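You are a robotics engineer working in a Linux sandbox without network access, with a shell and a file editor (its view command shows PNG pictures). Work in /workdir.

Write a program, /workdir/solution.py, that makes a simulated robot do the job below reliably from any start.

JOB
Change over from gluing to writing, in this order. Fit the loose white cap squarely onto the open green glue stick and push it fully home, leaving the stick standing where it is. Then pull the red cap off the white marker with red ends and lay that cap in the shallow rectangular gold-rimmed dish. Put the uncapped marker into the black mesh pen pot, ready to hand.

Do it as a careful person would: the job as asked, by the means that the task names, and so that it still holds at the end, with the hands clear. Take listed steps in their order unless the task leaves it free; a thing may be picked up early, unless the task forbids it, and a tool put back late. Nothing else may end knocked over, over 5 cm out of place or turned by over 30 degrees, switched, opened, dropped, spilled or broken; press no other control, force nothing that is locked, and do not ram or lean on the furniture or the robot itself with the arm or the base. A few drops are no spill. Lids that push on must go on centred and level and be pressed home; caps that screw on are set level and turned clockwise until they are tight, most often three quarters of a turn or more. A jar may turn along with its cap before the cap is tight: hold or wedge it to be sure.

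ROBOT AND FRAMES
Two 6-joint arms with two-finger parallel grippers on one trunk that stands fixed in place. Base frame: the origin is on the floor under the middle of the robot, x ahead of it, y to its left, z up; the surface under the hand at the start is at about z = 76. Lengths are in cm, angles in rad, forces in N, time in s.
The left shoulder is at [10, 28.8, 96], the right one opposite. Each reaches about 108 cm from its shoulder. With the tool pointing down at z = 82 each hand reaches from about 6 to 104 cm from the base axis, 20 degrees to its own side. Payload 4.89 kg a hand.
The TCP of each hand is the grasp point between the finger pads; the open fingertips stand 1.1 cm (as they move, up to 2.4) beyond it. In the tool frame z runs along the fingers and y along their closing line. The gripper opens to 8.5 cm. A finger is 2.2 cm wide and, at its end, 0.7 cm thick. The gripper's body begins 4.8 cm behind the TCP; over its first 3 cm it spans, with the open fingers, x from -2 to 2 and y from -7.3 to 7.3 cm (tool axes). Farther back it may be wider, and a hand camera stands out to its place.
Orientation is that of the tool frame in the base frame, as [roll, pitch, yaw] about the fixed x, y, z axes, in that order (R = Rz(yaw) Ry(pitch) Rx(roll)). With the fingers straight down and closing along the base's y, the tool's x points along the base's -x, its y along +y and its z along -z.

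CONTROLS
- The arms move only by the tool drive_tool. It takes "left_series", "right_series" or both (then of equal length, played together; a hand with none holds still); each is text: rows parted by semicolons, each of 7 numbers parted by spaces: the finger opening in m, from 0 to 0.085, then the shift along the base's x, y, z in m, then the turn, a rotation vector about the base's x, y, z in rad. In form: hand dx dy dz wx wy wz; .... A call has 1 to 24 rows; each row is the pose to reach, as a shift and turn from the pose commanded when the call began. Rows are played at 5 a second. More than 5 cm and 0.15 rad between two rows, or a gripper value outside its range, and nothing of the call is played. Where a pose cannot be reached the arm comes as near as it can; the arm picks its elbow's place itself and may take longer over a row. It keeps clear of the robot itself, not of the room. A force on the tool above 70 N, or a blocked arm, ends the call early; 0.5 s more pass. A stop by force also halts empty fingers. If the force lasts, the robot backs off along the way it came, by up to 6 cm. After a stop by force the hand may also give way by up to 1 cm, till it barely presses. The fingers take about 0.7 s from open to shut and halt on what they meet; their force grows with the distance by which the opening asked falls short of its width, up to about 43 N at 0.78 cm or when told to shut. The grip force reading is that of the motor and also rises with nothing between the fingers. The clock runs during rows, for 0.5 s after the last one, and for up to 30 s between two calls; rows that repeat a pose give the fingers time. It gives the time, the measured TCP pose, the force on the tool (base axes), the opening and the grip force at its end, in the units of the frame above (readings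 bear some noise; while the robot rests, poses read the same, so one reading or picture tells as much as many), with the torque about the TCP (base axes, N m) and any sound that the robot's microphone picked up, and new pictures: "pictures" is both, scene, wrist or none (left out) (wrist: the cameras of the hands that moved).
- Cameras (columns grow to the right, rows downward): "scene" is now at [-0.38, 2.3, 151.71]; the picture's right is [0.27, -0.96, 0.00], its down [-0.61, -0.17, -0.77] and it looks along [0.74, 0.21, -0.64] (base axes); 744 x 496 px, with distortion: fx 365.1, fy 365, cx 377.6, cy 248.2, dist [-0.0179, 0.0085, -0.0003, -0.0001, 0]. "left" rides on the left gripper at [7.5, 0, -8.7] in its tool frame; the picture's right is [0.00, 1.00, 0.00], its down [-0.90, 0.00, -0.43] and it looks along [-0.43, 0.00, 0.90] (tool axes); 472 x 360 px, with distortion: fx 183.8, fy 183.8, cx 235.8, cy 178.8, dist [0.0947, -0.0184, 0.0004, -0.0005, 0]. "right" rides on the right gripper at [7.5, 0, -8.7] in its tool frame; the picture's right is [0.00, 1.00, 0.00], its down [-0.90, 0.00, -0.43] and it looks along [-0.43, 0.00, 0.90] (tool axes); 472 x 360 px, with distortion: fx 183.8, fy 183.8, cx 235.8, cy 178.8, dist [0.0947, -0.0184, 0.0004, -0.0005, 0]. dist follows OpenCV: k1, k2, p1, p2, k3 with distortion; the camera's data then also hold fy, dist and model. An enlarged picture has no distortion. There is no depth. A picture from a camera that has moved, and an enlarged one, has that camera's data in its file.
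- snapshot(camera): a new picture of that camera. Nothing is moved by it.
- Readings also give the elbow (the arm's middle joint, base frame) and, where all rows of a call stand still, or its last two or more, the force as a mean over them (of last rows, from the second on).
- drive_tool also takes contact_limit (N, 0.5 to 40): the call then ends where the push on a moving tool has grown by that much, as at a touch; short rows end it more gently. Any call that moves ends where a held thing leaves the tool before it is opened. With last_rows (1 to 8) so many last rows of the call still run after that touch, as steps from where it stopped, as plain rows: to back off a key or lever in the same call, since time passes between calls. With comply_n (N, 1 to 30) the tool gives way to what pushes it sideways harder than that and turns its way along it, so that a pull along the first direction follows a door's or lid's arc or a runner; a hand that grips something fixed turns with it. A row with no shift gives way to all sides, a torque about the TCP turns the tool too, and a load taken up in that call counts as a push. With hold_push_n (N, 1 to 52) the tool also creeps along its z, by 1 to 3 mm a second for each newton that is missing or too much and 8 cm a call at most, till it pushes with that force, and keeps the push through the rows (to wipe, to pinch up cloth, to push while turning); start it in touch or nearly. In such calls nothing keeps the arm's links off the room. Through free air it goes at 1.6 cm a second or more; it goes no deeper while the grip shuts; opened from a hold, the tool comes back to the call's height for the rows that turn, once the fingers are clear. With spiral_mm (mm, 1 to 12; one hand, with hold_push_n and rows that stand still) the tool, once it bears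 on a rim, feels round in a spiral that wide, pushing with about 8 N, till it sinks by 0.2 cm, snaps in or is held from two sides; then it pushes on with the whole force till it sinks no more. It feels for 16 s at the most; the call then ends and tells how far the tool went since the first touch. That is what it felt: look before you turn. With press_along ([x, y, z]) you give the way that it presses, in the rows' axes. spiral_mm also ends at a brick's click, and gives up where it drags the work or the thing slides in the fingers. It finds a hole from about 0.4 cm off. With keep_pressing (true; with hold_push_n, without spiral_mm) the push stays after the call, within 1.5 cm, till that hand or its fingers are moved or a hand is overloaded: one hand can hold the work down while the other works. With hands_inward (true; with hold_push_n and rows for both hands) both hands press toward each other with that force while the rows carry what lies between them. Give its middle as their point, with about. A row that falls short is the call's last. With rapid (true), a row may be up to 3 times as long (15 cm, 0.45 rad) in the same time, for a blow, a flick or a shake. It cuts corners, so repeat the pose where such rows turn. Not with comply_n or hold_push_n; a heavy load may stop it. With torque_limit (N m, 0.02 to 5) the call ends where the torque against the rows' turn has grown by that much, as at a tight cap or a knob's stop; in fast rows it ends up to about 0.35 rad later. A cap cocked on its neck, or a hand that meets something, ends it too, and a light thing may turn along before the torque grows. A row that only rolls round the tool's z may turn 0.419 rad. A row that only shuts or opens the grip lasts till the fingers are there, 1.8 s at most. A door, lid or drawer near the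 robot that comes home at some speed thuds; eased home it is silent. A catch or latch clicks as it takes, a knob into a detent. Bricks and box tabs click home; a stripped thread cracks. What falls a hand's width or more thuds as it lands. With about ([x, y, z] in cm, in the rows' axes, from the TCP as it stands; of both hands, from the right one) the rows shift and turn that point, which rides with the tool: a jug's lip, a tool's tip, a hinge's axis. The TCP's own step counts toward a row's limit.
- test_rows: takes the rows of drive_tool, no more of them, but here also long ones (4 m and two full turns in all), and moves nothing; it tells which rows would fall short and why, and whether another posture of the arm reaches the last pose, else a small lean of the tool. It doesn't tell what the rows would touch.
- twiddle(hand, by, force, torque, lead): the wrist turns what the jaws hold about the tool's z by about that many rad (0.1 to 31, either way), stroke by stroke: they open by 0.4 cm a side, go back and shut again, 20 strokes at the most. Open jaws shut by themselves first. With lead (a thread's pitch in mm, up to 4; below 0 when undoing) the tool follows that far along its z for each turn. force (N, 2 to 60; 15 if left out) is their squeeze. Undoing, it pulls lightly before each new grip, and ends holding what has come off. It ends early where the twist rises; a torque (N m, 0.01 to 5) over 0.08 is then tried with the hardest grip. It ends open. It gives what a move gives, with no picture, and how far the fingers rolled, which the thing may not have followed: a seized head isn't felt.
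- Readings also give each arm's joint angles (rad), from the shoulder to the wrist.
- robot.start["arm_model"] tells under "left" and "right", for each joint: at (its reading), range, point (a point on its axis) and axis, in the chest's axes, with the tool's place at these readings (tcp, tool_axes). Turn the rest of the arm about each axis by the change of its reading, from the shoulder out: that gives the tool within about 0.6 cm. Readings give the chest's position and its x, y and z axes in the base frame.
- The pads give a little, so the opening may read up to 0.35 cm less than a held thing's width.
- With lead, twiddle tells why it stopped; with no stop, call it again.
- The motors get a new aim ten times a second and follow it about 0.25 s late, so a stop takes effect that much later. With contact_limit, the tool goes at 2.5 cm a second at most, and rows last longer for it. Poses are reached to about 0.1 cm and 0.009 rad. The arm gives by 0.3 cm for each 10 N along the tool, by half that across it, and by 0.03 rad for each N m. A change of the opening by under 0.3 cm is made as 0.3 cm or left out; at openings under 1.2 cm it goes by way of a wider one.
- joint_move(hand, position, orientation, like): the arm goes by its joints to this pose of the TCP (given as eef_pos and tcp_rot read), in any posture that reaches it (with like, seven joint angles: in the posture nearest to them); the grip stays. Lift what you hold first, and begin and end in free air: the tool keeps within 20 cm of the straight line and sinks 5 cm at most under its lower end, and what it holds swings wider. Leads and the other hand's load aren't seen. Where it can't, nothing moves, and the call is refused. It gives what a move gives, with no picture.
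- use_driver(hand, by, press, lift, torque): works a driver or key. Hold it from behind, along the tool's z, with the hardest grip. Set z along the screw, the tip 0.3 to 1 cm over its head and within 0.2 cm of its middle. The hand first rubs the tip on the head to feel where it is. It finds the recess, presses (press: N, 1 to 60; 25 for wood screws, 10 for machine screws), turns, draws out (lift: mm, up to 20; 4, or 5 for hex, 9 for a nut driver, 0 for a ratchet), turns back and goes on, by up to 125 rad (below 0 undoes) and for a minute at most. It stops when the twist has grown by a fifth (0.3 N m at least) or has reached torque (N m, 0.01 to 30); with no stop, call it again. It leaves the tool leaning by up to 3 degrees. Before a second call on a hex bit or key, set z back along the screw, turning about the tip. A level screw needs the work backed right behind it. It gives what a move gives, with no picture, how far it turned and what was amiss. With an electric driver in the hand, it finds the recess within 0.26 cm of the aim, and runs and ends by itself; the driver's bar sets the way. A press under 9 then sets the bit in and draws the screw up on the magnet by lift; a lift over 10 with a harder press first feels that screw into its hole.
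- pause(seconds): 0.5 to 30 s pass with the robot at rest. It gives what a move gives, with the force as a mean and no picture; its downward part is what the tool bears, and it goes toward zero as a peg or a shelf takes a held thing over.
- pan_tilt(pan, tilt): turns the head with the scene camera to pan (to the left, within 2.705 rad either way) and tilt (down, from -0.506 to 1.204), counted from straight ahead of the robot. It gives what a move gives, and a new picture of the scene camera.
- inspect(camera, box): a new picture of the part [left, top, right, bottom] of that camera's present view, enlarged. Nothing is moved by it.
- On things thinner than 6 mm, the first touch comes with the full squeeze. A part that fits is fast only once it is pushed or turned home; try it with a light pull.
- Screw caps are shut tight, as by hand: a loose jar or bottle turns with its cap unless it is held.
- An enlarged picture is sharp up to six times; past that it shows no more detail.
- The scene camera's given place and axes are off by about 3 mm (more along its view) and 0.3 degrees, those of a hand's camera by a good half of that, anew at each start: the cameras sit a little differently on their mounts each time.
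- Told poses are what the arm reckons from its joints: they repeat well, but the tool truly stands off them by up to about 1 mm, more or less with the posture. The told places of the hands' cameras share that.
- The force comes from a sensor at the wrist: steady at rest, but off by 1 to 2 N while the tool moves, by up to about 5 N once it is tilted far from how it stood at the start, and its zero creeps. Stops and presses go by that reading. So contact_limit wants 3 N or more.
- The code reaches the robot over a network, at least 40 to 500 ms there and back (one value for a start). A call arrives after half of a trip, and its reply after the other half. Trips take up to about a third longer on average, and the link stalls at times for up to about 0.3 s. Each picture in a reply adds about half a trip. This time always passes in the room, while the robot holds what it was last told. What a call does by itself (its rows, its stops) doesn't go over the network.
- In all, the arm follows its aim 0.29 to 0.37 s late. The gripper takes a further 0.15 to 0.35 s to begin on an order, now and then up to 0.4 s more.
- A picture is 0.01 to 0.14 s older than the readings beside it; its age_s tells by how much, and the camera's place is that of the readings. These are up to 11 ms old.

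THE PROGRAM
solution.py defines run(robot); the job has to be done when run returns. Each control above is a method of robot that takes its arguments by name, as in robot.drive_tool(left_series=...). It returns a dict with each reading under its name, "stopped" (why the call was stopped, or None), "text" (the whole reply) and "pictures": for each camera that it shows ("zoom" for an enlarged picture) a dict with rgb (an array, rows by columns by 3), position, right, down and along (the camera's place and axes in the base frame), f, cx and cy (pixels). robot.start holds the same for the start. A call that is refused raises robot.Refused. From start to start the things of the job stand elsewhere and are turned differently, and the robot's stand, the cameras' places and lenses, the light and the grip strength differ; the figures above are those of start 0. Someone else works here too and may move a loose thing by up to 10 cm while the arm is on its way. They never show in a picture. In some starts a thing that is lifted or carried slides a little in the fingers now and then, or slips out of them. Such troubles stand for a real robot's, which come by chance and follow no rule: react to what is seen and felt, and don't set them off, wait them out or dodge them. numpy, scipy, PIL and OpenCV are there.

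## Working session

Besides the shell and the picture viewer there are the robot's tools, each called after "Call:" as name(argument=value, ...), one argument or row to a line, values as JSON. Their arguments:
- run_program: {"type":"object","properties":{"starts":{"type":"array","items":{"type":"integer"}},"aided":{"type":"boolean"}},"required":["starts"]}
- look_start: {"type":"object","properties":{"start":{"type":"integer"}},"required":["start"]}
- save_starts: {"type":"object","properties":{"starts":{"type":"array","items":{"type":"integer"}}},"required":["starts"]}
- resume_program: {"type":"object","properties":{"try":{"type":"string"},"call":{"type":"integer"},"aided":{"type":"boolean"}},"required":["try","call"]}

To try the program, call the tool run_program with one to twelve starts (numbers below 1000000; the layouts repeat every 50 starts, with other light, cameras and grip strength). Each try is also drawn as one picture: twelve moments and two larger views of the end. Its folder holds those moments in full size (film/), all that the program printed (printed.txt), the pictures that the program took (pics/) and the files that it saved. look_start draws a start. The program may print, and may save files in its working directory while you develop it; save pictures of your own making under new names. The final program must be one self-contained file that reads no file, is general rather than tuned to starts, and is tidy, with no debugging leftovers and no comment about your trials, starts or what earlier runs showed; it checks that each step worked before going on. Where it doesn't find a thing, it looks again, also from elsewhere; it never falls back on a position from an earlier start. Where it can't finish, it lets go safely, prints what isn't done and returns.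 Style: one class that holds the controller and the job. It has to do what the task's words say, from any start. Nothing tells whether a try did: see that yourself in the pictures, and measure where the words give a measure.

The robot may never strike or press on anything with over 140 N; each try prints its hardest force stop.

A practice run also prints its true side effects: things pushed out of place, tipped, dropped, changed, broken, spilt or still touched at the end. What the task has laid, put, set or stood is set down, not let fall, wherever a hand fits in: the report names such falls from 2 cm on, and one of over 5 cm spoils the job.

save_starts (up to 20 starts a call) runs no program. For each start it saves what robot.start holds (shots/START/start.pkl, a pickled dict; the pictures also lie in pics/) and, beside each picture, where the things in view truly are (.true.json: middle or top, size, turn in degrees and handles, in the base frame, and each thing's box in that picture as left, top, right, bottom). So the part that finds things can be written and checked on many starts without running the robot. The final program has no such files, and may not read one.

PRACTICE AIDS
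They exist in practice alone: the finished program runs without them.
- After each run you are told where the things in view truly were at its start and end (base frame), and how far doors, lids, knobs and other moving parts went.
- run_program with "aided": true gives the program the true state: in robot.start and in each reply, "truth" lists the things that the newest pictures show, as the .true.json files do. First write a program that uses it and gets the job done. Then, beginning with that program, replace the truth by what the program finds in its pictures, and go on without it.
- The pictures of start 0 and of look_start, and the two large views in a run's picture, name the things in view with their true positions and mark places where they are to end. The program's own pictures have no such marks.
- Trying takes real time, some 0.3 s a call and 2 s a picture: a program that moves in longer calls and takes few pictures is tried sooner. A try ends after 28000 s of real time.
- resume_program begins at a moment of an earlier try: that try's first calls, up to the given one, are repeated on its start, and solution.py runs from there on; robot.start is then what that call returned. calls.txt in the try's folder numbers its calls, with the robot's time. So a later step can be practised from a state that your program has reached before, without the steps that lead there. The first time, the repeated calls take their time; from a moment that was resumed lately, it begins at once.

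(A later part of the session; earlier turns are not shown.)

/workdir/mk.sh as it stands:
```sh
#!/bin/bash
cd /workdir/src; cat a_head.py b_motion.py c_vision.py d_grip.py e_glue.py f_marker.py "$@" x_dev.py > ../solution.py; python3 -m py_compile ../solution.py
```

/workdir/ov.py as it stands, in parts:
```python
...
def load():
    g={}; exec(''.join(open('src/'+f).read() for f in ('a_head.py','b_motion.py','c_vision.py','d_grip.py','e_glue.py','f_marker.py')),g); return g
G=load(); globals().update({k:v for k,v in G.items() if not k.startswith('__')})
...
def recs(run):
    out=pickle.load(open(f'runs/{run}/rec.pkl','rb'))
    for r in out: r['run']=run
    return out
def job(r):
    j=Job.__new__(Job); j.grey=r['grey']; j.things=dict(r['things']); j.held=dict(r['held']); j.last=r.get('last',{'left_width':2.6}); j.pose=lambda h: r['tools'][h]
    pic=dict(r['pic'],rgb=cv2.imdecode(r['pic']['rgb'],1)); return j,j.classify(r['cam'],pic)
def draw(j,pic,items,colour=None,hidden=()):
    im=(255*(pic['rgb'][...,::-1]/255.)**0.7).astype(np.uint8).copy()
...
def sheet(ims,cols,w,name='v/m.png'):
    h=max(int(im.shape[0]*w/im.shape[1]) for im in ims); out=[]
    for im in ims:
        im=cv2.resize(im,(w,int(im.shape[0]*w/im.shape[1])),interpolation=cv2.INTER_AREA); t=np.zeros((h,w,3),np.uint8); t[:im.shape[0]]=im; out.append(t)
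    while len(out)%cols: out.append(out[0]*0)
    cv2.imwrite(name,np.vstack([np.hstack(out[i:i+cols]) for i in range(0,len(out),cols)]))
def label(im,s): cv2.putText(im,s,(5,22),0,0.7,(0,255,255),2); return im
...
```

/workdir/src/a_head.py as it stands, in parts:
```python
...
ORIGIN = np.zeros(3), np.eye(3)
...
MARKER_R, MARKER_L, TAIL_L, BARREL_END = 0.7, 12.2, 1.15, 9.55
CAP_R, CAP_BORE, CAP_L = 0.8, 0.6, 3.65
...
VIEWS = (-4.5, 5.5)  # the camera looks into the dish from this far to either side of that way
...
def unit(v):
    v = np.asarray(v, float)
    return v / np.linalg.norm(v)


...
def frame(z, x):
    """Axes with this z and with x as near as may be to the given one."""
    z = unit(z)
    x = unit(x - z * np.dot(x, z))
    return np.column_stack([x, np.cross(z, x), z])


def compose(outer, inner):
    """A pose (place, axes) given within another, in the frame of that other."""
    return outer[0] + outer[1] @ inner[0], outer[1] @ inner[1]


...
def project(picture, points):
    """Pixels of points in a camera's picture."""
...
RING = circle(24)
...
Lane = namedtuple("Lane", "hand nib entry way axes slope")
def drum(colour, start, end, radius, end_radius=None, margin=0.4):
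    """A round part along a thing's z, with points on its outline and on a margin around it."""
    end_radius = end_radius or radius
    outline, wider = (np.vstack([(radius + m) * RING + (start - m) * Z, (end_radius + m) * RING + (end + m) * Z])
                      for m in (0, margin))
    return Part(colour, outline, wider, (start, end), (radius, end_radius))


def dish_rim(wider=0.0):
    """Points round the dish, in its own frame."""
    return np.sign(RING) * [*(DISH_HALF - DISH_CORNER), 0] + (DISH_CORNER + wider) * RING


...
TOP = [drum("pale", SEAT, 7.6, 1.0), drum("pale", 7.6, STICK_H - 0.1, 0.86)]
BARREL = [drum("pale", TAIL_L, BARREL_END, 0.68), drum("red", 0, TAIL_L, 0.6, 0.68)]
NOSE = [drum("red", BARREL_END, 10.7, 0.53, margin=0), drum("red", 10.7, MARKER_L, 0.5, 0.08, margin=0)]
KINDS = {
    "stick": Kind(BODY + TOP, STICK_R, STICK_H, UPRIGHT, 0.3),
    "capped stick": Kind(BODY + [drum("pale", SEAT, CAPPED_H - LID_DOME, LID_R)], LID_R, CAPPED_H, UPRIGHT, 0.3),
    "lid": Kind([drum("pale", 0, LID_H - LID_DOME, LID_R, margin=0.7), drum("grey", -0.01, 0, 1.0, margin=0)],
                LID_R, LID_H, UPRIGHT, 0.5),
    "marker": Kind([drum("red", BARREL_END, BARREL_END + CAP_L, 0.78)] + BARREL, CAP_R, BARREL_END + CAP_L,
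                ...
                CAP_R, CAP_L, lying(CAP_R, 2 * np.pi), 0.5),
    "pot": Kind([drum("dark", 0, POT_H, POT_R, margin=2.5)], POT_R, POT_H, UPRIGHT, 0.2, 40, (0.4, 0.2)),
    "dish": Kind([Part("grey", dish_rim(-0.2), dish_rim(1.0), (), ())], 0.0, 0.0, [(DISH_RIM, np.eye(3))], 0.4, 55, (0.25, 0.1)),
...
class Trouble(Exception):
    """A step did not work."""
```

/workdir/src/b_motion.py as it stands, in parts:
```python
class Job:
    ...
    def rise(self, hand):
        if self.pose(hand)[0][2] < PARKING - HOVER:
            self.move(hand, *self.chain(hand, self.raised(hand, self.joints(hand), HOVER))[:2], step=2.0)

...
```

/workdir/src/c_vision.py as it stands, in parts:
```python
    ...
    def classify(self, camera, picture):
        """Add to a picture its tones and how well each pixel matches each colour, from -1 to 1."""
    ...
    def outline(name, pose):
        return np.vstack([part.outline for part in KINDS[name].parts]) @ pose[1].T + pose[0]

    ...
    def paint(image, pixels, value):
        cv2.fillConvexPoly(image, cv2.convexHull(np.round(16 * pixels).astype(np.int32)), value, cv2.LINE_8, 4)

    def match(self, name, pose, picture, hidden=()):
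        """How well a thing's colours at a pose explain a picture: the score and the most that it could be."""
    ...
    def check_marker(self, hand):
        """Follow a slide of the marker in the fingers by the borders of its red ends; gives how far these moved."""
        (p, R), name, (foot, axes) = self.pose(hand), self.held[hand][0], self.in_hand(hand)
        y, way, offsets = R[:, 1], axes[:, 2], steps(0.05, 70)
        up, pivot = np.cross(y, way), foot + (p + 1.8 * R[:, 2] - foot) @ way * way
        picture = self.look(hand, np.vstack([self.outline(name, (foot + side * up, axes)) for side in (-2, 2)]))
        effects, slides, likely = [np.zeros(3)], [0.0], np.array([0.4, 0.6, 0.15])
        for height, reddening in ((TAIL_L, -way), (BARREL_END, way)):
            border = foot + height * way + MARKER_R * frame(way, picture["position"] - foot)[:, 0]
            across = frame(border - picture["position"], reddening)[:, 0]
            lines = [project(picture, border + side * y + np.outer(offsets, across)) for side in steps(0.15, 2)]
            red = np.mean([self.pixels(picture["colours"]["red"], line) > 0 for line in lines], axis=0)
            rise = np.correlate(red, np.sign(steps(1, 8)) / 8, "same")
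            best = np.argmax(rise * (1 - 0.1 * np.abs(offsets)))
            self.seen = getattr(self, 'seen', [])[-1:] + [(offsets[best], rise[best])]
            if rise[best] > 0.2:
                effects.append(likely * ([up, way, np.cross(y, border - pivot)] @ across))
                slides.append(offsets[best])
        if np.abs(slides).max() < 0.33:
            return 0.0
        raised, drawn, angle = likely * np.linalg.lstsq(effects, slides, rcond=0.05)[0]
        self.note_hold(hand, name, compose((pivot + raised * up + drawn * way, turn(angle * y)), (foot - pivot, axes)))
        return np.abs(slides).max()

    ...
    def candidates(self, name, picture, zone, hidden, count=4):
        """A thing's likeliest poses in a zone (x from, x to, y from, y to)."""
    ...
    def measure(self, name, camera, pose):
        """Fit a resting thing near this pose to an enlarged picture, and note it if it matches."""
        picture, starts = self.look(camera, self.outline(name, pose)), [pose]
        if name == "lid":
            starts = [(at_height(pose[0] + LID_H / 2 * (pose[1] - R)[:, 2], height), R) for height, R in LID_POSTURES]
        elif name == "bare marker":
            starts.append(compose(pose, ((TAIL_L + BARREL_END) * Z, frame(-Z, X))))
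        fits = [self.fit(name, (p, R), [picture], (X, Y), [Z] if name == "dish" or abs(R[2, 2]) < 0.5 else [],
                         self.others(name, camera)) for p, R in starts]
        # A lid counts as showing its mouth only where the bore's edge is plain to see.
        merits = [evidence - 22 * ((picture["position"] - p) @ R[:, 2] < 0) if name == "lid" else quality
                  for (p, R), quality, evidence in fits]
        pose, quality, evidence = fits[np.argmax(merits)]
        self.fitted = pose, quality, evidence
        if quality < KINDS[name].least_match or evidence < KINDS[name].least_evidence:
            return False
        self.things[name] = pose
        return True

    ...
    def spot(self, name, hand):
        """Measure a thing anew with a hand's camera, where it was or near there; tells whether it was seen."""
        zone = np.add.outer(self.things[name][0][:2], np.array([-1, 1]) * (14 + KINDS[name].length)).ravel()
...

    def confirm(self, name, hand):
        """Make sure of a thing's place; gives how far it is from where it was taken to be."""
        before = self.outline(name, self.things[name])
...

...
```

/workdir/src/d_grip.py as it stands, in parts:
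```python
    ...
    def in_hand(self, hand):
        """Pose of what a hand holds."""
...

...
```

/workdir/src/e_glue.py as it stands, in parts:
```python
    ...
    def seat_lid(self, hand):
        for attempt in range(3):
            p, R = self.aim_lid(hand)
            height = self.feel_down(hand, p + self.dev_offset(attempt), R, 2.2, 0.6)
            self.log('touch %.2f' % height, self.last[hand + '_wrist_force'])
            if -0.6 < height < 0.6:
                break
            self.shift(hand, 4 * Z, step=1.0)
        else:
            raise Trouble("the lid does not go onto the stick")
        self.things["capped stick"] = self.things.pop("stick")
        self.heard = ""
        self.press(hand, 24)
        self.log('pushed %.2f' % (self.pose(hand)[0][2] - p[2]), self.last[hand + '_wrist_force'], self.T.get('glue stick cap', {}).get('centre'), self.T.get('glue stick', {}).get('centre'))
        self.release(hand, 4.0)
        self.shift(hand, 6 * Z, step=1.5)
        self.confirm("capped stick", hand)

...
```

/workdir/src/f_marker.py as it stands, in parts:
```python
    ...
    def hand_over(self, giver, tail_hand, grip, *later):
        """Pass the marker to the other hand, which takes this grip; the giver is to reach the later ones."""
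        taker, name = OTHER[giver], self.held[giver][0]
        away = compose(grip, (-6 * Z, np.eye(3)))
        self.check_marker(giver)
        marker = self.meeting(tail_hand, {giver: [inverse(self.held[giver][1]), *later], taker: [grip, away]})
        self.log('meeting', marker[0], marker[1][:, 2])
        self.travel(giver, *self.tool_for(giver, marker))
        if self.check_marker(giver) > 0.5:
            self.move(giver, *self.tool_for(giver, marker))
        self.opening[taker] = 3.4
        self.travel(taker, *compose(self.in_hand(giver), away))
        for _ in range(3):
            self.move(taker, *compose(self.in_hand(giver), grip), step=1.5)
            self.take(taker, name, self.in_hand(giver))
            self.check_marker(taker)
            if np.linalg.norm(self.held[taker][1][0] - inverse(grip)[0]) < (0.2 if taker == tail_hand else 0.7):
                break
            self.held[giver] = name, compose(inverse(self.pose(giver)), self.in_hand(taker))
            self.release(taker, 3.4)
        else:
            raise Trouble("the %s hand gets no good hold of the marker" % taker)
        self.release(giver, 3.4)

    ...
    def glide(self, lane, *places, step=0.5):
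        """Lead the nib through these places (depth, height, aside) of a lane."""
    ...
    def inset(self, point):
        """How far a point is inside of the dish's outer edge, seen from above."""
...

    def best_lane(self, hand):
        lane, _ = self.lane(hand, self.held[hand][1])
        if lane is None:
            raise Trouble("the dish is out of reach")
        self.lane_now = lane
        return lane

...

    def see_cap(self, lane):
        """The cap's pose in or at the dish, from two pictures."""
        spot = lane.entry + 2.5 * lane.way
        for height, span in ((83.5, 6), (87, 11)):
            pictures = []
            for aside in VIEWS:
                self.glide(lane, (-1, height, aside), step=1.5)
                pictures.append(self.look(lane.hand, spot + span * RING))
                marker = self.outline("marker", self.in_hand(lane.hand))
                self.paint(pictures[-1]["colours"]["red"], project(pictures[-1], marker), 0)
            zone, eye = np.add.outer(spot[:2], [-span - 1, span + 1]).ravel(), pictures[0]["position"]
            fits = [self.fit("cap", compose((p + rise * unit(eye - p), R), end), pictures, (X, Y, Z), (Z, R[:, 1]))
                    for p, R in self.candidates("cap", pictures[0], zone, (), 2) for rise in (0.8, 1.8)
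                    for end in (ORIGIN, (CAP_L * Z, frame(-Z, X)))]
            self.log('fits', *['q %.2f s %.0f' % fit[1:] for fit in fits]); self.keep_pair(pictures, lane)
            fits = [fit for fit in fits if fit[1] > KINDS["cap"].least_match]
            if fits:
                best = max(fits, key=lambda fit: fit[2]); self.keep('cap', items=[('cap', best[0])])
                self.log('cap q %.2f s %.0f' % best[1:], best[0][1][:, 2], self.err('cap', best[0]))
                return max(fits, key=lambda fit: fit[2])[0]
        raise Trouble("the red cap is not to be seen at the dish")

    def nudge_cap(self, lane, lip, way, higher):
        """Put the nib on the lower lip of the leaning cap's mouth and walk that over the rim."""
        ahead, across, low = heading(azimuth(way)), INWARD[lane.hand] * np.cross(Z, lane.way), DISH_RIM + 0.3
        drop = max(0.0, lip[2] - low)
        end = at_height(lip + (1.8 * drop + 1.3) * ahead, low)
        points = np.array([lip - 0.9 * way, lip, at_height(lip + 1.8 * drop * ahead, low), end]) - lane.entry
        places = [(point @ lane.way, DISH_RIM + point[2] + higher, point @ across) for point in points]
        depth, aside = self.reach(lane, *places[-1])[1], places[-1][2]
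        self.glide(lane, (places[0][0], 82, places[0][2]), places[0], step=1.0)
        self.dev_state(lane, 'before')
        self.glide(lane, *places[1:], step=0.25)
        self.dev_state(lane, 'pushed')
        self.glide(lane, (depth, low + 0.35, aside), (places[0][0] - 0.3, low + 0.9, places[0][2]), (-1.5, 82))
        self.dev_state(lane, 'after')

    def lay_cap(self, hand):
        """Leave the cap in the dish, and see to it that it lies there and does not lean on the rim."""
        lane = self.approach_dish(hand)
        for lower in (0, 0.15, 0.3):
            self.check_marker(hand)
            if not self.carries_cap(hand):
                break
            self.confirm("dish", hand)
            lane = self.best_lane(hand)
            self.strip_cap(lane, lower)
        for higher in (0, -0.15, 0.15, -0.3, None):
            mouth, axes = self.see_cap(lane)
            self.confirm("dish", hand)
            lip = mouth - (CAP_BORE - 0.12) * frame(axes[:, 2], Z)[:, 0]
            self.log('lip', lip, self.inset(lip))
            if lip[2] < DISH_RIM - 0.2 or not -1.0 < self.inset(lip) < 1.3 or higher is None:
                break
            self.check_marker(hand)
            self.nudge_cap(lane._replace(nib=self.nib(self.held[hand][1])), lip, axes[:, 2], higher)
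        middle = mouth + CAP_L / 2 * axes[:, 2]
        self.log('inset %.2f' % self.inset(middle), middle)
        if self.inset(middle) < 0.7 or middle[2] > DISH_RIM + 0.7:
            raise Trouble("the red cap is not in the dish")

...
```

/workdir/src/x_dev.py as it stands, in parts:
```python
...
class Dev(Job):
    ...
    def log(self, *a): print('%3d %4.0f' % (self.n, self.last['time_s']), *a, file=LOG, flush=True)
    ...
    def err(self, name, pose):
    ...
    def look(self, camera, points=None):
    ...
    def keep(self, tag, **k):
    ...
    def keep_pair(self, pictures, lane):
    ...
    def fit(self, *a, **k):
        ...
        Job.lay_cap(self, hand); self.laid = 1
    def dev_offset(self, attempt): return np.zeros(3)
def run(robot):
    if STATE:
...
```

View /workdir/v/m.png

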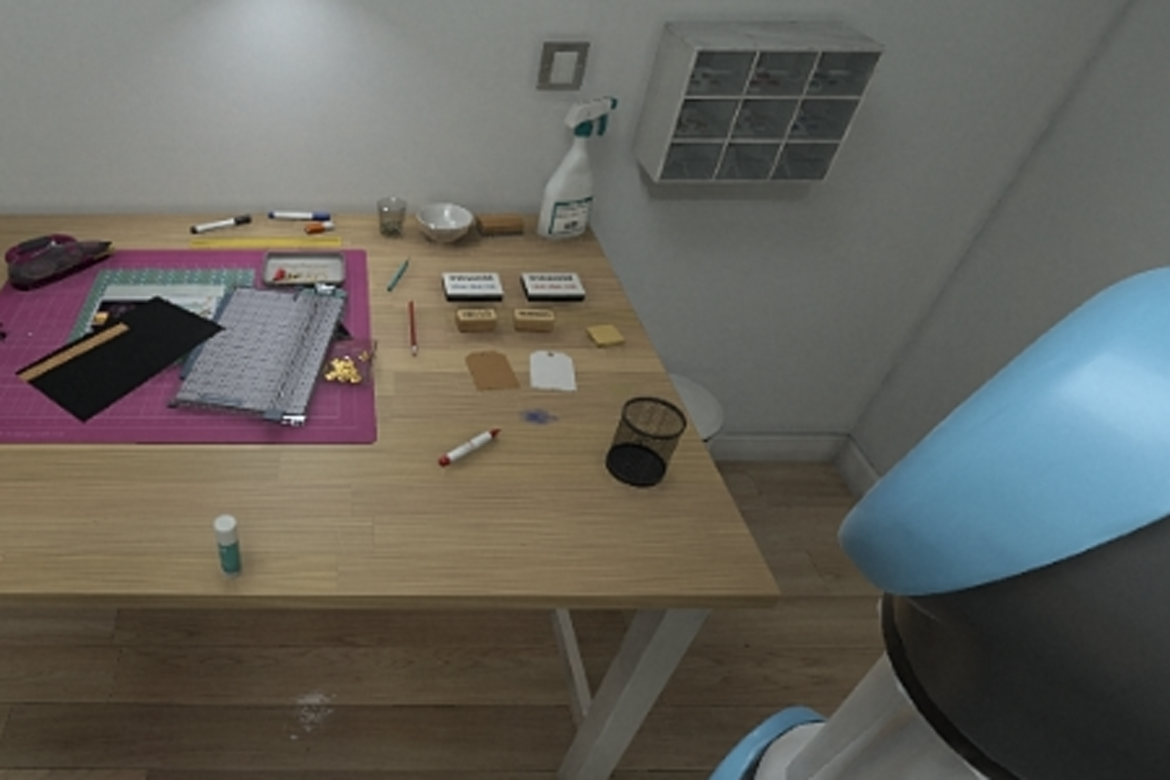

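```bash
cd /workdir && cat > t36.py <<'E'
from ov import *
import json,glob,time
def scene(run,n):
    d=json.load(open(f'runs/{run}/pics/{n}_scene.json')); d={k:(np.array(v) if isinstance(v,list) else v) for k,v in d.items()}
    d['rgb']=cv2.imread(f'runs/{run}/pics/{n}_scene.png')[...,::-1].copy(); return d
for run in ['041_start21','039_start13']:
    R=[r for r in recs(run) if r['tag']=='measure' and r['name']=='bare marker' and r['cam']=='scene']
    fs=sorted(glob.glob(f'runs/{run}/pics/*_scene.png')); ns=[f.split('/')[-1][:3] for f in fs]
    print(ns,[(r['n'],r['T']['red marker']['centre']) for r in R])
    for n in ([ns[-1]] if '21' in run else [x for x in ns if int(x)>130][4::7]):
        j,_=job(R[0]); j.things={}; pic=j.classify('scene',scene(run,n))
        for parts in (BARREL+NOSE,NOSE+BARREL,BARREL[::-1]+NOSE):
            G['KINDS']['bare marker']=KINDS['bare marker']._replace(parts=parts); t=time.time()
            c=j.candidates('bare marker',pic,(34,108,-66,66),[])
            print(n,[((p+6.1*Rr[:,2])[:2].round(0).tolist(),round(np.divide(*j.match('bare marker',(p,Rr),pic)),2)) for p,Rr in c],'%.1fs'%(time.time()-t))
E
python3 t36.py
```

```text
['000', '004', '005', '007', '009', '011', '036', '037', '039', '041', '043', '123', '124', '126', '132', '133', '135', '137'] [(115, [77.4, -20.3, 76.7]), (116, [77.4, -20.3, 76.7]), (117, [77.4, -20.3, 76.7]), (118, [77.4, -20.3, 76.7])]
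137 [([103.0, 11.0], np.float32(0.62)), ([103.0, 7.0], np.float32(0.58)), ([103.0, 16.0], np.float32(0.58)), ([106.0, -59.0], np.float32(0.57))] 24.5s
137 [([77.0, -19.0], np.float32(-0.01)), ([106.0, 44.0], np.float32(-0.12)), ([94.0, 1.0], np.float32(-0.3)), ([103.0, 46.0], np.float32(-0.45))] 0.2s
137 [([79.0, -20.0], np.float32(0.08)), ([107.0, 44.0], np.float32(-0.14)), ([95.0, 3.0], np.float32(-0.39)), ([104.0, 45.0], np.float32(-0.49))] 0.2s
['000', '004', '005', '007', '009', '011', '035', '036', '038', '040', '043', '150', '151', '153', '159', '160', '162', '164', '178', '179', '181', '187', '188', '190', '192', '209', '210', '212', '218', '219', '221', '223', '253', '254', '256'] [(140, [69.9, -41.7, 76.7]), (166, [61.1, -41.1, 76.7]), (195, [60.8, -4.6, 76.7])]
160 [([70.0, -42.0], np.float32(0.37)), ([76.0, 1.0], np.float32(0.26)), ([92.0, -4.0], np.float32(0.23)), ([44.0, -32.0], np.float32(0.21))] 22.2s
160 [([70.0, -41.0], np.float32(0.37)), ([90.0, 54.0], np.float32(-0.3)), ([92.0, -8.0], np.float32(-0.43)), ([103.0, 34.0], np.float32(-0.44))] 0.3s
160 [([70.0, -43.0], np.float32(0.41)), ([92.0, 55.0], np.float32(-0.3)), ([93.0, -7.0], np.float32(-0.47)), ([104.0, 34.0], np.float32(-0.52))] 0.3s
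188 [([62.0, -42.0], np.float32(0.38)), ([76.0, 2.0], np.float32(0.24)), ([92.0, -4.0], np.float32(0.22)), ([42.0, -32.0], np.float32(0.2))] 21.8s
188 [([61.0, -41.0], np.float32(0.27)), ([62.0, -42.0], np.float32(-0.24)), ([93.0, -8.0], np.float32(-0.34)), ([103.0, 34.0], np.float32(-0.45))] 0.3s
188 [([62.0, -42.0], np.float32(0.29)), ([61.0, -40.0], np.float32(-0.24)), ([94.0, -7.0], np.float32(-0.36)), ([104.0, 34.0], np.float32(-0.52))] 0.3s
219 [([62.0, -4.0], np.float32(0.3)), ([92.0, -4.0], np.float32(0.22)), ([76.0, 1.0], np.float32(0.21)), ([42.0, -32.0], np.float32(0.2))] 22.1s
219 [([60.0, -4.0], np.float32(0.29)), ([62.0, -5.0], np.float32(-0.02)), ([103.0, 34.0], np.float32(-0.5)), ([92.0, -9.0], np.float32(-0.65))] 0.2s
219 [([62.0, -4.0], np.float32(0.31)), ([60.0, -5.0], np.float32(-0.01)), ([106.0, 34.0], np.float32(-0.57)), ([92.0, -8.0], np.float32(-0.67))] 0.2s
```

```bash
cd /workdir && python3 - <<'P'
def sub(f,a,b):
    s=open('src/'+f).read(); assert s.count(a)==1,(f,a,s.count(a)); open('src/'+f,'w').write(s.replace(a,b))
sub('a_head.py','BARREL = [drum("pale", TAIL_L, BARREL_END, 0.68), drum("red", 0, TAIL_L, 0.6, 0.68)]','BARREL = [drum("red", 0, TAIL_L, 0.6, 0.68), drum("pale", TAIL_L, BARREL_END, 0.68)]')
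sub('a_head.py','UPRIGHT, 0.2, 40, (0.4, 0.2))','UPRIGHT, -0.1, 55, (0.4, 0.2))')
P
cat > t37.py <<'E'
from ov import *
import glob,time
ims=[]
for f in sorted(glob.glob('runs/039*/rec.pkl')+glob.glob('runs/041*/rec.pkl')):
    rs=recs(f.split('/')[1]); P=[r for r in rs if r['tag']=='pair']
    for a,b in zip(P[::2],P[1::2]):
        lane=Lane(*a['lane']); spot=lane.entry+2.5*lane.way; out=[]
        for mode in (0,1):
            pics=[]
            for r in (a,b):
                j,pic=job(r); red=np.float32(r['red']/100)
                if mode:
                    c,R=j.things['dish']; least=np.full(red.shape,-1,np.float32)
                    j.paint(least,project(pic,np.vstack([dish_rim(0.1),dish_rim()-1.5*Z])@R.T+c),0); j.paint(least,project(pic,dish_rim(-0.5)@R.T+c),-1)
                    red=np.maximum(red,least)
                pic['colours']['red']=red; pics.append(pic)
            zone,eye=np.add.outer(spot[:2],[-7,7]).ravel(),pics[0]['position']
            fits=[j.fit("cap", compose((p + rise * unit(eye - p), R), end), pics, (X, Y, Z), (Z, R[:, 1])) for p, R in j.candidates("cap", pics[0], zone, (), 2) for rise in (0.0,0.8,1.8)[1-mode:] for end in (ORIGIN, (CAP_L * Z, frame(-Z, X)))]
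            best=max([x for x in fits if x[1]>0.5],key=lambda x:x[2]); m,ax=best[0]; lip=m-(CAP_BORE-0.12)*frame(ax[:,2],Z)[:,0]
            out.append('q%.2f s%.0f tilt %.0f lipz %.1f in %.1f'%(*best[1:],np.degrees(np.arccos(ax[2,2])),lip[2],j.inset(lip)))
        T=b['T'].get('red marker cap')
        print(a['run'][9:],a['n'],*out,T and T['tilt'],sep=' | ')
        if best[2]<190: ims+=[label(draw(j,p,[('cap',best[0])]),'%s %d'%(a['run'][9:],a['n'])) for p in pics]
if ims: sheet(ims[:12],4,450)
E
time python3 t37.py
```

```text
12 | 85 | q0.88 s249 tilt 129 lipz 79.2 in -0.6 | q0.88 s250 tilt 129 lipz 79.2 in -0.6 | None
12 | 94 | q0.74 s117 tilt 106 lipz 77.8 in 0.5 | q0.79 s136 tilt 94 lipz 77.1 in 0.7 | None
12 | 103 | q0.78 s236 tilt 91 lipz 77.0 in 1.4 | q0.79 s236 tilt 91 lipz 77.0 in 1.4 | None
13 | 89 | q0.82 s233 tilt 124 lipz 78.9 in -0.4 | q0.83 s233 tilt 124 lipz 79.0 in -0.4 | None
13 | 98 | q0.86 s234 tilt 116 lipz 78.5 in 0.5 | q0.85 s234 tilt 116 lipz 78.4 in 0.5 | None
13 | 107 | q0.80 s228 tilt 91 lipz 76.8 in 1.6 | q0.81 s228 tilt 92 lipz 76.8 in 1.6 | None
14 | 88 | q0.79 s253 tilt 119 lipz 78.6 in -0.1 | q0.79 s253 tilt 119 lipz 78.6 in -0.1 | None
14 | 97 | q0.67 s114 tilt 106 lipz 77.7 in 0.7 | q0.79 s108 tilt 96 lipz 77.4 in 0.4 | None
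2 | 88 | q0.81 s241 tilt 92 lipz 76.9 in 2.0 | q0.81 s241 tilt 92 lipz 76.9 in 2.0 | None
6 | 87 | q0.70 s110 tilt 106 lipz 77.6 in 0.7 | q0.71 s94 tilt 94 lipz 77.0 in 0.6 | None
7 | 90 | q0.81 s243 tilt 92 lipz 77.0 in 1.5 | q0.83 s243 tilt 92 lipz 77.0 in 1.5 | None
8 | 90 | q0.60 s140 tilt 94 lipz 77.0 in 0.7 | q0.76 s142 tilt 94 lipz 77.1 in 0.7 | None
9 | 89 | q0.82 s244 tilt 92 lipz 76.9 in 1.4 | q0.85 s244 tilt 92 lipz 76.9 in 1.4 | None
15 | 92 | q0.69 s194 tilt 92 lipz 77.2 in 0.7 | q0.81 s194 tilt 91 lipz 77.2 in 0.7 | None
16 | 92 | q0.82 s251 tilt 92 lipz 77.0 in 1.5 | q0.83 s251 tilt 92 lipz 77.0 in 1.5 | 90
17 | 91 | q0.78 s246 tilt 121 lipz 78.7 in -0.1 | q0.78 s246 tilt 121 lipz 78.7 in -0.1 | 120
17 | 100 | q0.69 s190 tilt 92 lipz 77.0 in 1.2 | q0.81 s191 tilt 92 lipz 76.9 in 1.3 | None
18 | 94 | q0.82 s238 tilt 91 lipz 77.2 in 2.1 | q0.82 s238 tilt 91 lipz 77.2 in 2.1 | None
19 | 92 | q0.76 s240 tilt 123 lipz 78.9 in -0.3 | q0.76 s241 tilt 123 lipz 78.9 in -0.3 | 122
19 | 101 | q0.67 s111 tilt 104 lipz 77.3 in 1.1 | q0.83 s110 tilt 83 lipz 76.7 in 0.6 | None
20 | 90 | q0.85 s253 tilt 114 lipz 78.6 in 0.3 | q0.84 s253 tilt 114 lipz 78.6 in 0.3 | 113
20 | 99 | q0.82 s240 tilt 92 lipz 77.0 in 2.0 | q0.82 s240 tilt 92 lipz 77.1 in 2.0 | 90
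21 | 91 | q0.67 s178 tilt 91 lipz 76.9 in 0.9 | q0.84 s178 tilt 91 lipz 76.9 in 0.9 | None
22 | 89 | q0.86 s254 tilt 119 lipz 78.9 in -0.3 | q0.86 s254 tilt 119 lipz 78.9 in -0.3 | None
22 | 98 | q0.72 s115 tilt 106 lipz 78.1 in 0.3 | q0.80 s113 tilt 94 lipz 77.3 in 0.5 | None
22 | 107 | q0.73 s119 tilt 104 lipz 77.8 in 0.5 | q0.79 s114 tilt 94 lipz 77.2 in 0.6 | None
22 | 116 | q0.75 s115 tilt 106 lipz 78.0 in 0.5 | q0.80 s114 tilt 95 lipz 77.3 in 0.6 | None
22 | 125 | q0.72 s200 tilt 91 lipz 77.2 in 1.3 | q0.73 s200 tilt 91 lipz 77.2 in 1.3 | None
23 | 89 | q0.81 s248 tilt 91 lipz 76.9 in 1.9 | q0.81 s248 tilt 91 lipz 76.9 in 1.9 | None
24 | 90 | q0.81 s246 tilt 92 lipz 76.9 in 1.3 | q0.84 s246 tilt 92 lipz 76.9 in 1.3 | None
25 | 117 | q0.88 s253 tilt 92 lipz 77.0 in 1.7 | q0.88 s254 tilt 92 lipz 77.0 in 1.7 | 90
27 | 94 | q0.82 s243 tilt 91 lipz 77.1 in 1.5 | q0.81 s245 tilt 91 lipz 77.0 in 1.5 | 90
real	4m23.866s
user	4m13.738s
sys	0m3.900s
```

```bash
cd /workdir && python3 - <<'P'
import re
def sub(f,a,b):
    s=open('src/'+f).read(); assert s.count(a)==1,(f,a,s.count(a)); open('src/'+f,'w').write(s.replace(a,b))
s=open('src/f_marker.py').read()
a=s.index('    def see_cap(');b=s.index('    def nudge_cap(')
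s=s[:a]+'''    def view_dish(self, hand, points):
        """A picture in which the held marker and the dish's near wall count neither for nor against the cap."""
        picture, (centre, axes) = self.look(hand, points), self.things["dish"]
        red = picture["colours"]["red"]
        least = np.full_like(red, -1)
        for rim, value in (np.vstack([dish_rim(0.1), dish_rim() - 1.5 * Z]), 0), (dish_rim(-0.5), -1):
            self.paint(least, project(picture, centre + rim @ axes.T), value)
        np.maximum(red, least, out=red)
        self.paint(red, project(picture, self.outline("marker", self.in_hand(hand))), 0)
        return picture

    def see_cap(self, lane):
        """The cap's pose in or at the dish, from two pictures."""
        spot = lane.entry + 2.5 * lane.way
        for height, span in ((83.5, 6), (87, 11)):
            pictures = []
            for aside in VIEWS:
                self.glide(lane, (-1, height, aside), step=1.5)
                self.confirm("dish", lane.hand)
                pictures.append(self.view_dish(lane.hand, spot + span * RING))
            zone, eye = np.add.outer(spot[:2], [-span - 1, span + 1]).ravel(), pictures[0]["position"]
            fits = [self.fit("cap", compose((p + rise * unit(eye - p), R), end), pictures, (X, Y, Z), (Z, R[:, 1]))
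                    for p, R in self.candidates("cap", pictures[0], zone, (), 2) for rise in (0.0, 0.8, 1.8)
                    for end in (ORIGIN, (CAP_L * Z, frame(-Z, X)))]
            self.keep_pair(pictures, lane)
            fits = [fit for fit in fits if fit[1] > KINDS["cap"].least_match]
            if fits:
                self.dev_cap(max(fits, key=lambda fit: fit[2]))
                return max(fits, key=lambda fit: fit[2])[0]
        raise Trouble("the red cap is not to be seen at the dish")

'''+s[b:]
open('src/f_marker.py','w').write(s)
sub('f_marker.py','''            mouth, axes = self.see_cap(lane)
            self.confirm("dish", hand)
''','''            mouth, axes = self.see_cap(lane)
''')
sub('f_marker.py','''        self.lane_now = lane
''','')
sub('e_glue.py','p + self.dev_offset(attempt)','p')
sub('e_glue.py','for attempt in range(3):','for _ in range(3):')
sub('c_vision.py','''        self.fitted = pose, quality, evidence
''','''        self.dev_fitted(pose, quality, evidence)
''')
sub('c_vision.py','''            self.seen = getattr(self, 'seen', [])[-1:] + [(offsets[best], rise[best])]
''','''            self.dev_seen(offsets[best], rise[best])
''')
sub('x_dev.py','''    def dev_offset(self, attempt): return np.zeros(3)
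''','''    def dev_fitted(self, *f): self.fitted = f
    def dev_seen(self, *s): self.seen = getattr(self, 'seen', [])[-1:] + [s]
    def dev_cap(self, best):
        self.keep('cap', items=[('cap', best[0])]); self.log('cap q %.2f s %.0f' % best[1:], best[0][1][:, 2], self.err('cap', best[0]))
''')
s=open('ov.py').read()
s=s.replace("j.pose=lambda h: r['tools'][h]\n","j.pose=lambda h: r['tools'][h]\n    j.dev_fitted=lambda *f: setattr(j,'fitted',f); j.dev_seen=lambda *s: setattr(j,'seen',getattr(j,'seen',[])[-1:]+[s]); j.log=j.keep=lambda *a,**k: None\n")
open('ov.py','w').write(s)
P
cat > final.sh <<'E'
#!/bin/bash
# the program without its development hooks
cd /workdir/src; cat a_head.py b_motion.py c_vision.py d_grip.py e_glue.py f_marker.py g_run.py | grep -vE '^\s*self\.(log|keep|keep_pair|dev_\w+)\(' > ../solution.py
printf '\n\ndef run(robot):\n    Job(robot).run()\n' >> ../solution.py; python3 -m py_compile ../solution.py; grep -nE "log\(|keep\(|dev_|self\.T\b|self\.err" ../solution.py | grep -v np.log
E
chmod +x final.sh; ./final.sh; wc solution.py; ./mk.sh g_run.py
```

```text
 1334  8585 69730 solution.py
```

Call:
run_program(
  starts=[24,28,29,30,31,32,33,34,35,36,37,38],
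  aided=true,
)

```text
start 24: the program ran to its end; ended at 221 s after 108 calls; force stops 0; side effects: none; picture: runs/042_start24/film.png
truly, at the start (base frame, cm): glue stick middle [44.4, 13.5, 80.1], turned 60.0 degrees; red marker middle [60.1, 9.1, 76.8], turned 0.0 degrees; gold-rimmed dish middle [115.8, 0.7, 77.1], turned -90.0 degrees; pen pot middle [50.7, -35.1, 80.9], turned 179.0 degrees; glue stick cap middle [62.0, 27.0, 77.3], turned -90.0 degrees
truly, at the end (base frame, cm): glue stick middle [44.5, 13.5, 80.1], turned 60.0 degrees; red marker middle [49.1, -35.1, 82.1], turned -153.0 degrees; gold-rimmed dish middle [115.8, 0.7, 77.1], turned -90.0 degrees; pen pot middle [50.7, -35.1, 80.9], turned 179.0 degrees
truly, parts that move: swing-out ruler turns from 0 (shut) to 90 (open) degrees: 0 at the start, 0 to 0 on the way, 0 at the end; trimmer rail turns from 0 (shut) to 100 (open) degrees: -0 at the start, -0 to -0 on the way, -0 at the end; tape runner cover turns from 0 (shut) to 105 (open) degrees: -0 at the start, -0 to -0 on the way, -0 at the end; width stop slides from 0 (shut) to 90 (open) mm: 0 at the start, 0 to 0 on the way, 0 at the end
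Done.

start 28: the program ran to its end; ended at 228 s after 119 calls; force stops 0; side effects: none; picture: runs/042_start28/film.png
truly, at the start (base frame, cm): glue stick middle [62.5, 2.4, 80.1], turned -23.0 degrees; red marker middle [70.1, 4.1, 76.8], turned 0.0 degrees; gold-rimmed dish middle [125.8, -4.3, 77.1], turned -90.0 degrees; pen pot middle [77.9, -33.4, 80.9], turned -20.0 degrees; glue stick cap middle [72.0, 22.0, 77.3], turned -90.0 degrees; red marker cap middle [70.2, 9.4, 76.8], turned 0.0 degrees
truly, at the end (base frame, cm): glue stick middle [62.5, 2.3, 80.1], turned -24.0 degrees; red marker middle [76.7, -34.4, 82.1], turned -151.0 degrees; gold-rimmed dish middle [125.8, -4.3, 77.1], turned -90.0 degrees; pen pot middle [77.9, -33.4, 80.9], turned -20.0 degrees
truly, parts that move: swing-out ruler turns from 0 (shut) to 90 (open) degrees: 0 at the start, 0 to 0 on the way, 0 at the end; trimmer rail turns from 0 (shut) to 100 (open) degrees: -0 at the start, -0 to -0 on the way, -0 at the end; tape runner cover turns from 0 (shut) to 105 (open) degrees: -0 at the start, -0 to -0 on the way, -0 at the end; width stop slides from 0 (shut) to 90 (open) mm: 0 at the start, 0 to 0 on the way, 0 at the end
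Done.

start 29: the program ran to its end; ended at 245 s after 115 calls; force stops 0; side effects: none; picture: runs/042_start29/film.png
truly, at the start (base frame, cm): glue stick middle [60.7, -2.7, 80.1], turned 78.0 degrees; red marker middle [65.1, 9.1, 76.8], turned 0.0 degrees; gold-rimmed dish middle [120.8, 0.7, 77.1], turned -90.0 degrees; pen pot middle [72.4, -26.1, 80.9], turned 169.0 degrees; glue stick cap middle [67.0, 27.0, 77.3], turned -90.0 degrees; red marker cap middle [65.2, 14.4, 76.8], turned 0.0 degrees
truly, at the end (base frame, cm): glue stick middle [60.8, -2.7, 80.1], turned 81.0 degrees; red marker middle [70.9, -25.8, 82.1], turned 26.0 degrees; gold-rimmed dish middle [120.8, 0.7, 77.1], turned -90.0 degrees; pen pot middle [72.4, -26.1, 80.9], turned 169.0 degrees
truly, parts that move: swing-out ruler turns from 0 (shut) to 90 (open) degrees: 0 at the start, 0 to 0 on the way, 0 at the end; trimmer rail turns from 0 (shut) to 100 (open) degrees: -0 at the start, -0 to -0 on the way, -0 at the end; tape runner cover turns from 0 (shut) to 105 (open) degrees: -0 at the start, -0 to -0 on the way, -0 at the end; width stop slides from 0 (shut) to 90 (open) mm: 0 at the start, 0 to 0 on the way, 0 at the end
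Done.

start 30: the program ran to its end; ended at 278 s after 122 calls; force stops 0; side effects: none; picture: runs/042_start30/film.png
truly, at the start (base frame, cm): glue stick middle [76.0, 4.8, 80.1], turned -67.0 degrees; red marker middle [70.1, 9.1, 76.8], turned 0.0 degrees; gold-rimmed dish middle [125.8, 0.7, 77.1], turned -90.0 degrees; pen pot middle [82.6, -21.2, 80.9], turned 20.0 degrees; glue stick cap middle [72.0, 27.0, 77.3], turned -90.0 degrees; red marker cap middle [70.2, 14.4, 76.8], turned 0.0 degrees
truly, at the end (base frame, cm): glue stick middle [76.0, 4.8, 80.1], turned -69.0 degrees; red marker middle [81.8, -19.8, 82.2], turned -11.0 degrees; gold-rimmed dish middle [125.8, 0.7, 77.1], turned -90.0 degrees; pen pot middle [82.6, -21.2, 80.9], turned 20.0 degrees
truly, parts that move: swing-out ruler turns from 0 (shut) to 90 (open) degrees: 0 at the start, 0 to 0 on the way, 0 at the end; trimmer rail turns from 0 (shut) to 100 (open) degrees: -0 at the start, -0 to -0 on the way, -0 at the end; width stop slides from 0 (shut) to 90 (open) mm: 0 at the start, 0 to 0 on the way, 0 at the end; blue ink pad lid turns from 0 (shut) to 150 (open) degrees: -0 at the start, -0 to -0 on the way, -0 at the end
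Done.

start 31: the program ran to its end; ended at 303 s after 143 calls; force stops 0; side effects: none; picture: runs/042_start31/film.png
truly, at the start (base frame, cm): glue stick middle [70.2, 38.4, 80.1], turned -96.0 degrees; red marker middle [65.1, 14.1, 76.8], turned 0.0 degrees; gold-rimmed dish middle [120.8, 5.7, 77.1], turned -90.0 degrees; pen pot middle [63.6, -26.1, 80.9], turned -26.0 degrees; glue stick cap middle [67.0, 32.0, 77.3], turned -90.0 degrees
truly, at the end (base frame, cm): glue stick middle [70.3, 38.4, 80.1], turned -96.0 degrees; red marker middle [63.8, -26.2, 81.5], turned 21.0 degrees; gold-rimmed dish middle [120.8, 5.7, 77.1], turned -90.0 degrees; pen pot middle [63.6, -26.1, 80.9], turned -26.0 degrees
truly, parts that move: swing-out ruler turns from 0 (shut) to 90 (open) degrees: 0 at the start, 0 to 0 on the way, 0 at the end; trimmer rail turns from 0 (shut) to 100 (open) degrees: -0 at the start, -0 to -0 on the way, -0 at the end; tape runner cover turns from 0 (shut) to 105 (open) degrees: -0 at the start, -0 to -0 on the way, -0 at the end; width stop slides from 0 (shut) to 90 (open) mm: 0 at the start, 0 to 0 on the way, 0 at the end
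Trouble: the marker slipped out of the fingers
Done.

start 32: the program ran to its end; ended at 279 s after 142 calls; force stops 0; side effects: none; picture: runs/042_start32/film.png
truly, at the start (base frame, cm): glue stick middle [65.2, -0.4, 80.1], turned -60.0 degrees; red marker middle [65.1, 14.1, 76.8], turned 0.0 degrees; gold-rimmed dish middle [120.8, 5.7, 77.1], turned -90.0 degrees; pen pot middle [69.2, -12.9, 80.9], turned 118.0 degrees; glue stick cap middle [67.0, 32.0, 77.3], turned -90.0 degrees; red marker cap middle [65.2, 19.4, 76.8], turned 0.0 degrees
truly, at the end (base frame, cm): glue stick middle [65.3, -0.4, 80.1], turned -61.0 degrees; red marker middle [69.2, -11.1, 82.3], turned -145.0 degrees; gold-rimmed dish middle [120.8, 5.7, 77.1], turned -90.0 degrees; pen pot middle [69.2, -12.9, 80.9], turned 118.0 degrees
truly, parts that move: swing-out ruler turns from 0 (shut) to 90 (open) degrees: 0 at the start, 0 to 0 on the way, 0 at the end; trimmer rail turns from 0 (shut) to 100 (open) degrees: -0 at the start, -0 to -0 on the way, -0 at the end; tape runner cover turns from 0 (shut) to 105 (open) degrees: -0 at the start, -0 to -0 on the way, -0 at the end; width stop slides from 0 (shut) to 90 (open) mm: 0 at the start, 0 to 0 on the way, 0 at the end
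Trouble: the marker slipped out of the fingers
Trouble: the bare marker slipped out of the fingers
Done.

start 33: the program ran to its end; ended at 242 s after 128 calls; force stops 0; side effects: none; picture: runs/042_start33/film.png
truly, at the start (base frame, cm): glue stick middle [61.0, 5.9, 80.1], turned -73.0 degrees; red marker middle [70.1, 4.1, 76.8], turned 0.0 degrees; gold-rimmed dish middle [125.8, -4.3, 77.1], turned -90.0 degrees; pen pot middle [69.3, -32.1, 80.9], turned -5.0 degrees; glue stick cap middle [72.0, 22.0, 77.3], turned -90.0 degrees; red marker cap middle [70.2, 9.4, 76.8], turned 0.0 degrees
truly, at the end (base frame, cm): glue stick middle [61.2, 5.9, 80.1], turned -74.0 degrees; red marker middle [69.0, -33.6, 82.2], turned -157.0 degrees; gold-rimmed dish middle [125.8, -4.3, 77.1], turned -90.0 degrees; pen pot middle [69.3, -32.1, 80.9], turned -5.0 degrees
truly, parts that move: swing-out ruler turns from 0 (shut) to 90 (open) degrees: 0 at the start, 0 to 0 on the way, 0 at the end; trimmer rail turns from 0 (shut) to 100 (open) degrees: -0 at the start, -0 to -0 on the way, -0 at the end; tape runner cover turns from 0 (shut) to 105 (open) degrees: -0 at the start, -0 to -0 on the way, -0 at the end; width stop slides from 0 (shut) to 90 (open) mm: 0 at the start, 0 to 0 on the way, 0 at the end
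Done.

start 34: the program ran to its end; ended at 247 s after 125 calls; force stops 0; side effects: none; picture: runs/042_start34/film.png
truly, at the start (base frame, cm): glue stick middle [56.0, 2.7, 80.1], turned 127.0 degrees; red marker middle [70.1, 9.1, 76.8], turned 0.0 degrees; gold-rimmed dish middle [125.8, 0.7, 77.1], turned -90.0 degrees; pen pot middle [56.8, -30.8, 80.9], turned -103.0 degrees; glue stick cap middle [72.0, 27.0, 77.3], turned -90.0 degrees; red marker cap middle [70.2, 14.4, 76.8], turned 0.0 degrees
truly, at the end (base frame, cm): glue stick middle [56.1, 2.7, 80.1], turned 126.0 degrees; red marker middle [55.2, -31.0, 82.2], turned 59.0 degrees; gold-rimmed dish middle [125.8, 0.7, 77.1], turned -90.0 degrees; pen pot middle [56.8, -30.8, 80.9], turned -103.0 degrees
truly, parts that move: swing-out ruler turns from 0 (shut) to 90 (open) degrees: 0 at the start, 0 to 0 on the way, 0 at the end; trimmer rail turns from 0 (shut) to 100 (open) degrees: -0 at the start, -0 to -0 on the way, -0 at the end; tape runner cover turns from 0 (shut) to 105 (open) degrees: -0 at the start, -0 to -0 on the way, -0 at the end; width stop slides from 0 (shut) to 90 (open) mm: 0 at the start, 0 to 0 on the way, 0 at the end
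Done.

start 35: the program ran to its end; ended at 207 s after 111 calls; force stops 0; side effects: none; picture: runs/042_start35/film.png
truly, at the start (base frame, cm): glue stick middle [44.2, 32.2, 80.1], turned 179.0 degrees; red marker middle [60.1, 9.1, 76.8], turned 0.0 degrees; gold-rimmed dish middle [115.8, 0.7, 77.1], turned -90.0 degrees; pen pot middle [59.8, -19.1, 80.9], turned -39.0 degrees; glue stick cap middle [62.0, 27.0, 77.3], turned -90.0 degrees
truly, at the end (base frame, cm): glue stick middle [44.4, 32.3, 80.1], turned 179.0 degrees; red marker middle [61.4, -18.5, 82.2], turned -124.0 degrees; gold-rimmed dish middle [115.8, 0.7, 77.1], turned -90.0 degrees; pen pot middle [59.8, -19.1, 80.9], turned -39.0 degrees; glue stick cap middle [44.4, 32.3, 84.0], turned -91.0 degrees
truly, parts that move: swing-out ruler turns from 0 (shut) to 90 (open) degrees: 0 at the start, 0 to 0 on the way, 0 at the end; trimmer rail turns from 0 (shut) to 100 (open) degrees: -0 at the start, -0 to -0 on the way, -0 at the end; tape runner cover turns from 0 (shut) to 105 (open) degrees: -0 at the start, -0 to -0 on the way, -0 at the end; width stop slides from 0 (shut) to 90 (open) mm: 0 at the start, 0 to 0 on the way, 0 at the end
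Done.

start 36: the program ran to its end; ended at 224 s after 113 calls; force stops 0; side effects: none; picture: runs/042_start36/film.png
truly, at the start (base frame, cm): glue stick middle [69.5, 13.3, 80.1], turned -102.0 degrees; red marker middle [65.1, 9.1, 76.8], turned 0.0 degrees; gold-rimmed dish middle [120.8, 0.7, 77.1], turned -90.0 degrees; pen pot middle [79.5, -23.1, 80.9], turned -168.0 degrees; glue stick cap middle [67.0, 27.0, 77.3], turned -90.0 degrees; red marker cap middle [65.2, 14.4, 76.8], turned 0.0 degrees
truly, at the end (base frame, cm): glue stick middle [69.6, 13.3, 80.1], turned -103.0 degrees; red marker middle [78.0, -22.7, 82.1], turned 24.0 degrees; gold-rimmed dish middle [120.8, 0.7, 77.1], turned -90.0 degrees; pen pot middle [79.5, -23.1, 80.9], turned -168.0 degrees
truly, parts that move: swing-out ruler turns from 0 (shut) to 90 (open) degrees: 0 at the start, 0 to 0 on the way, 0 at the end; trimmer rail turns from 0 (shut) to 100 (open) degrees: -0 at the start, -0 to -0 on the way, -0 at the end; tape runner cover turns from 0 (shut) to 105 (open) degrees: -0 at the start, -0 to -0 on the way, -0 at the end; width stop slides from 0 (shut) to 90 (open) mm: 0 at the start, 0 to 0 on the way, 0 at the end
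Done.

start 37: the program ran to its end; ended at 280 s after 181 calls; force stops 0; side effects: none; picture: runs/042_start37/film.png
truly, at the start (base frame, cm): glue stick middle [65.3, 20.5, 80.1], turned -14.0 degrees; red marker middle [70.1, 4.1, 76.8], turned 0.0 degrees; gold-rimmed dish middle [125.8, -4.3, 77.1], turned -90.0 degrees; pen pot middle [66.7, -14.4, 80.9], turned 134.0 degrees; glue stick cap middle [72.0, 22.0, 77.3], turned -90.0 degrees; red marker cap middle [70.2, 9.4, 76.8], turned 0.0 degrees; gold button middle [92.8, -13.9, 76.8], turned -56.0 degrees
truly, at the end (base frame, cm): glue stick middle [65.3, 20.5, 80.1], turned -14.0 degrees; red marker middle [65.9, -14.6, 81.6], turned -116.0 degrees; gold-rimmed dish middle [125.8, -4.3, 77.1], turned -90.0 degrees; pen pot middle [66.7, -14.4, 80.9], turned 134.0 degrees
truly, parts that move: swing-out ruler turns from 0 (shut) to 90 (open) degrees: 0 at the start, 0 to 0 on the way, 0 at the end; trimmer rail turns from 0 (shut) to 100 (open) degrees: -0 at the start, -0 to -0 on the way, -0 at the end; tape runner cover turns from 0 (shut) to 105 (open) degrees: -0 at the start, -0 to -0 on the way, -0 at the end; width stop slides from 0 (shut) to 90 (open) mm: 0 at the start, 0 to 0 on the way, 0 at the end
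Trouble: the bare marker slipped out of the fingers
Trouble: the pot is not to be seen
Done.

start 38: the program ran to its end; ended at 219 s after 113 calls; force stops 0; side effects: none; picture: runs/042_start38/film.png
truly, at the start (base frame, cm): glue stick middle [59.8, 6.1, 80.1], turned -142.0 degrees; red marker middle [65.1, 4.1, 76.8], turned 0.0 degrees; gold-rimmed dish middle [120.8, -4.3, 77.1], turned -90.0 degrees; pen pot middle [78.3, -48.6, 80.9], turned -13.0 degrees; glue stick cap middle [67.0, 22.0, 77.3], turned -90.0 degrees; red marker cap middle [65.2, 9.4, 76.8], turned 0.0 degrees
truly, at the end (base frame, cm): glue stick middle [59.8, 6.1, 80.1], turned -143.0 degrees; red marker middle [76.8, -48.8, 82.2], turned -154.0 degrees; gold-rimmed dish middle [120.8, -4.3, 77.1], turned -90.0 degrees; pen pot middle [78.3, -48.6, 80.9], turned -13.0 degrees
truly, parts that move: swing-out ruler turns from 0 (shut) to 90 (open) degrees: 0 at the start, 0 to 0 on the way, 0 at the end; trimmer rail turns from 0 (shut) to 100 (open) degrees: -0 at the start, -0 to -0 on the way, -0 at the end; red ink pad lid turns from 0 (shut) to 150 (open) degrees: -0 at the start, -0 to -0 on the way, -0 at the end; blue ink pad lid turns from 0 (shut) to 150 (open) degrees: -0 at the start, -0 to -0 on the way, -0 at the end; tape runner cover turns from 0 (shut) to 105 (open) degrees: -0 at the start, -0 to -0 on the way, -0 at the end; width stop slides from 0 (shut) to 90 (open) mm: 0 at the start, 0 to 0 on the way, 0 at the end
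Done.
```

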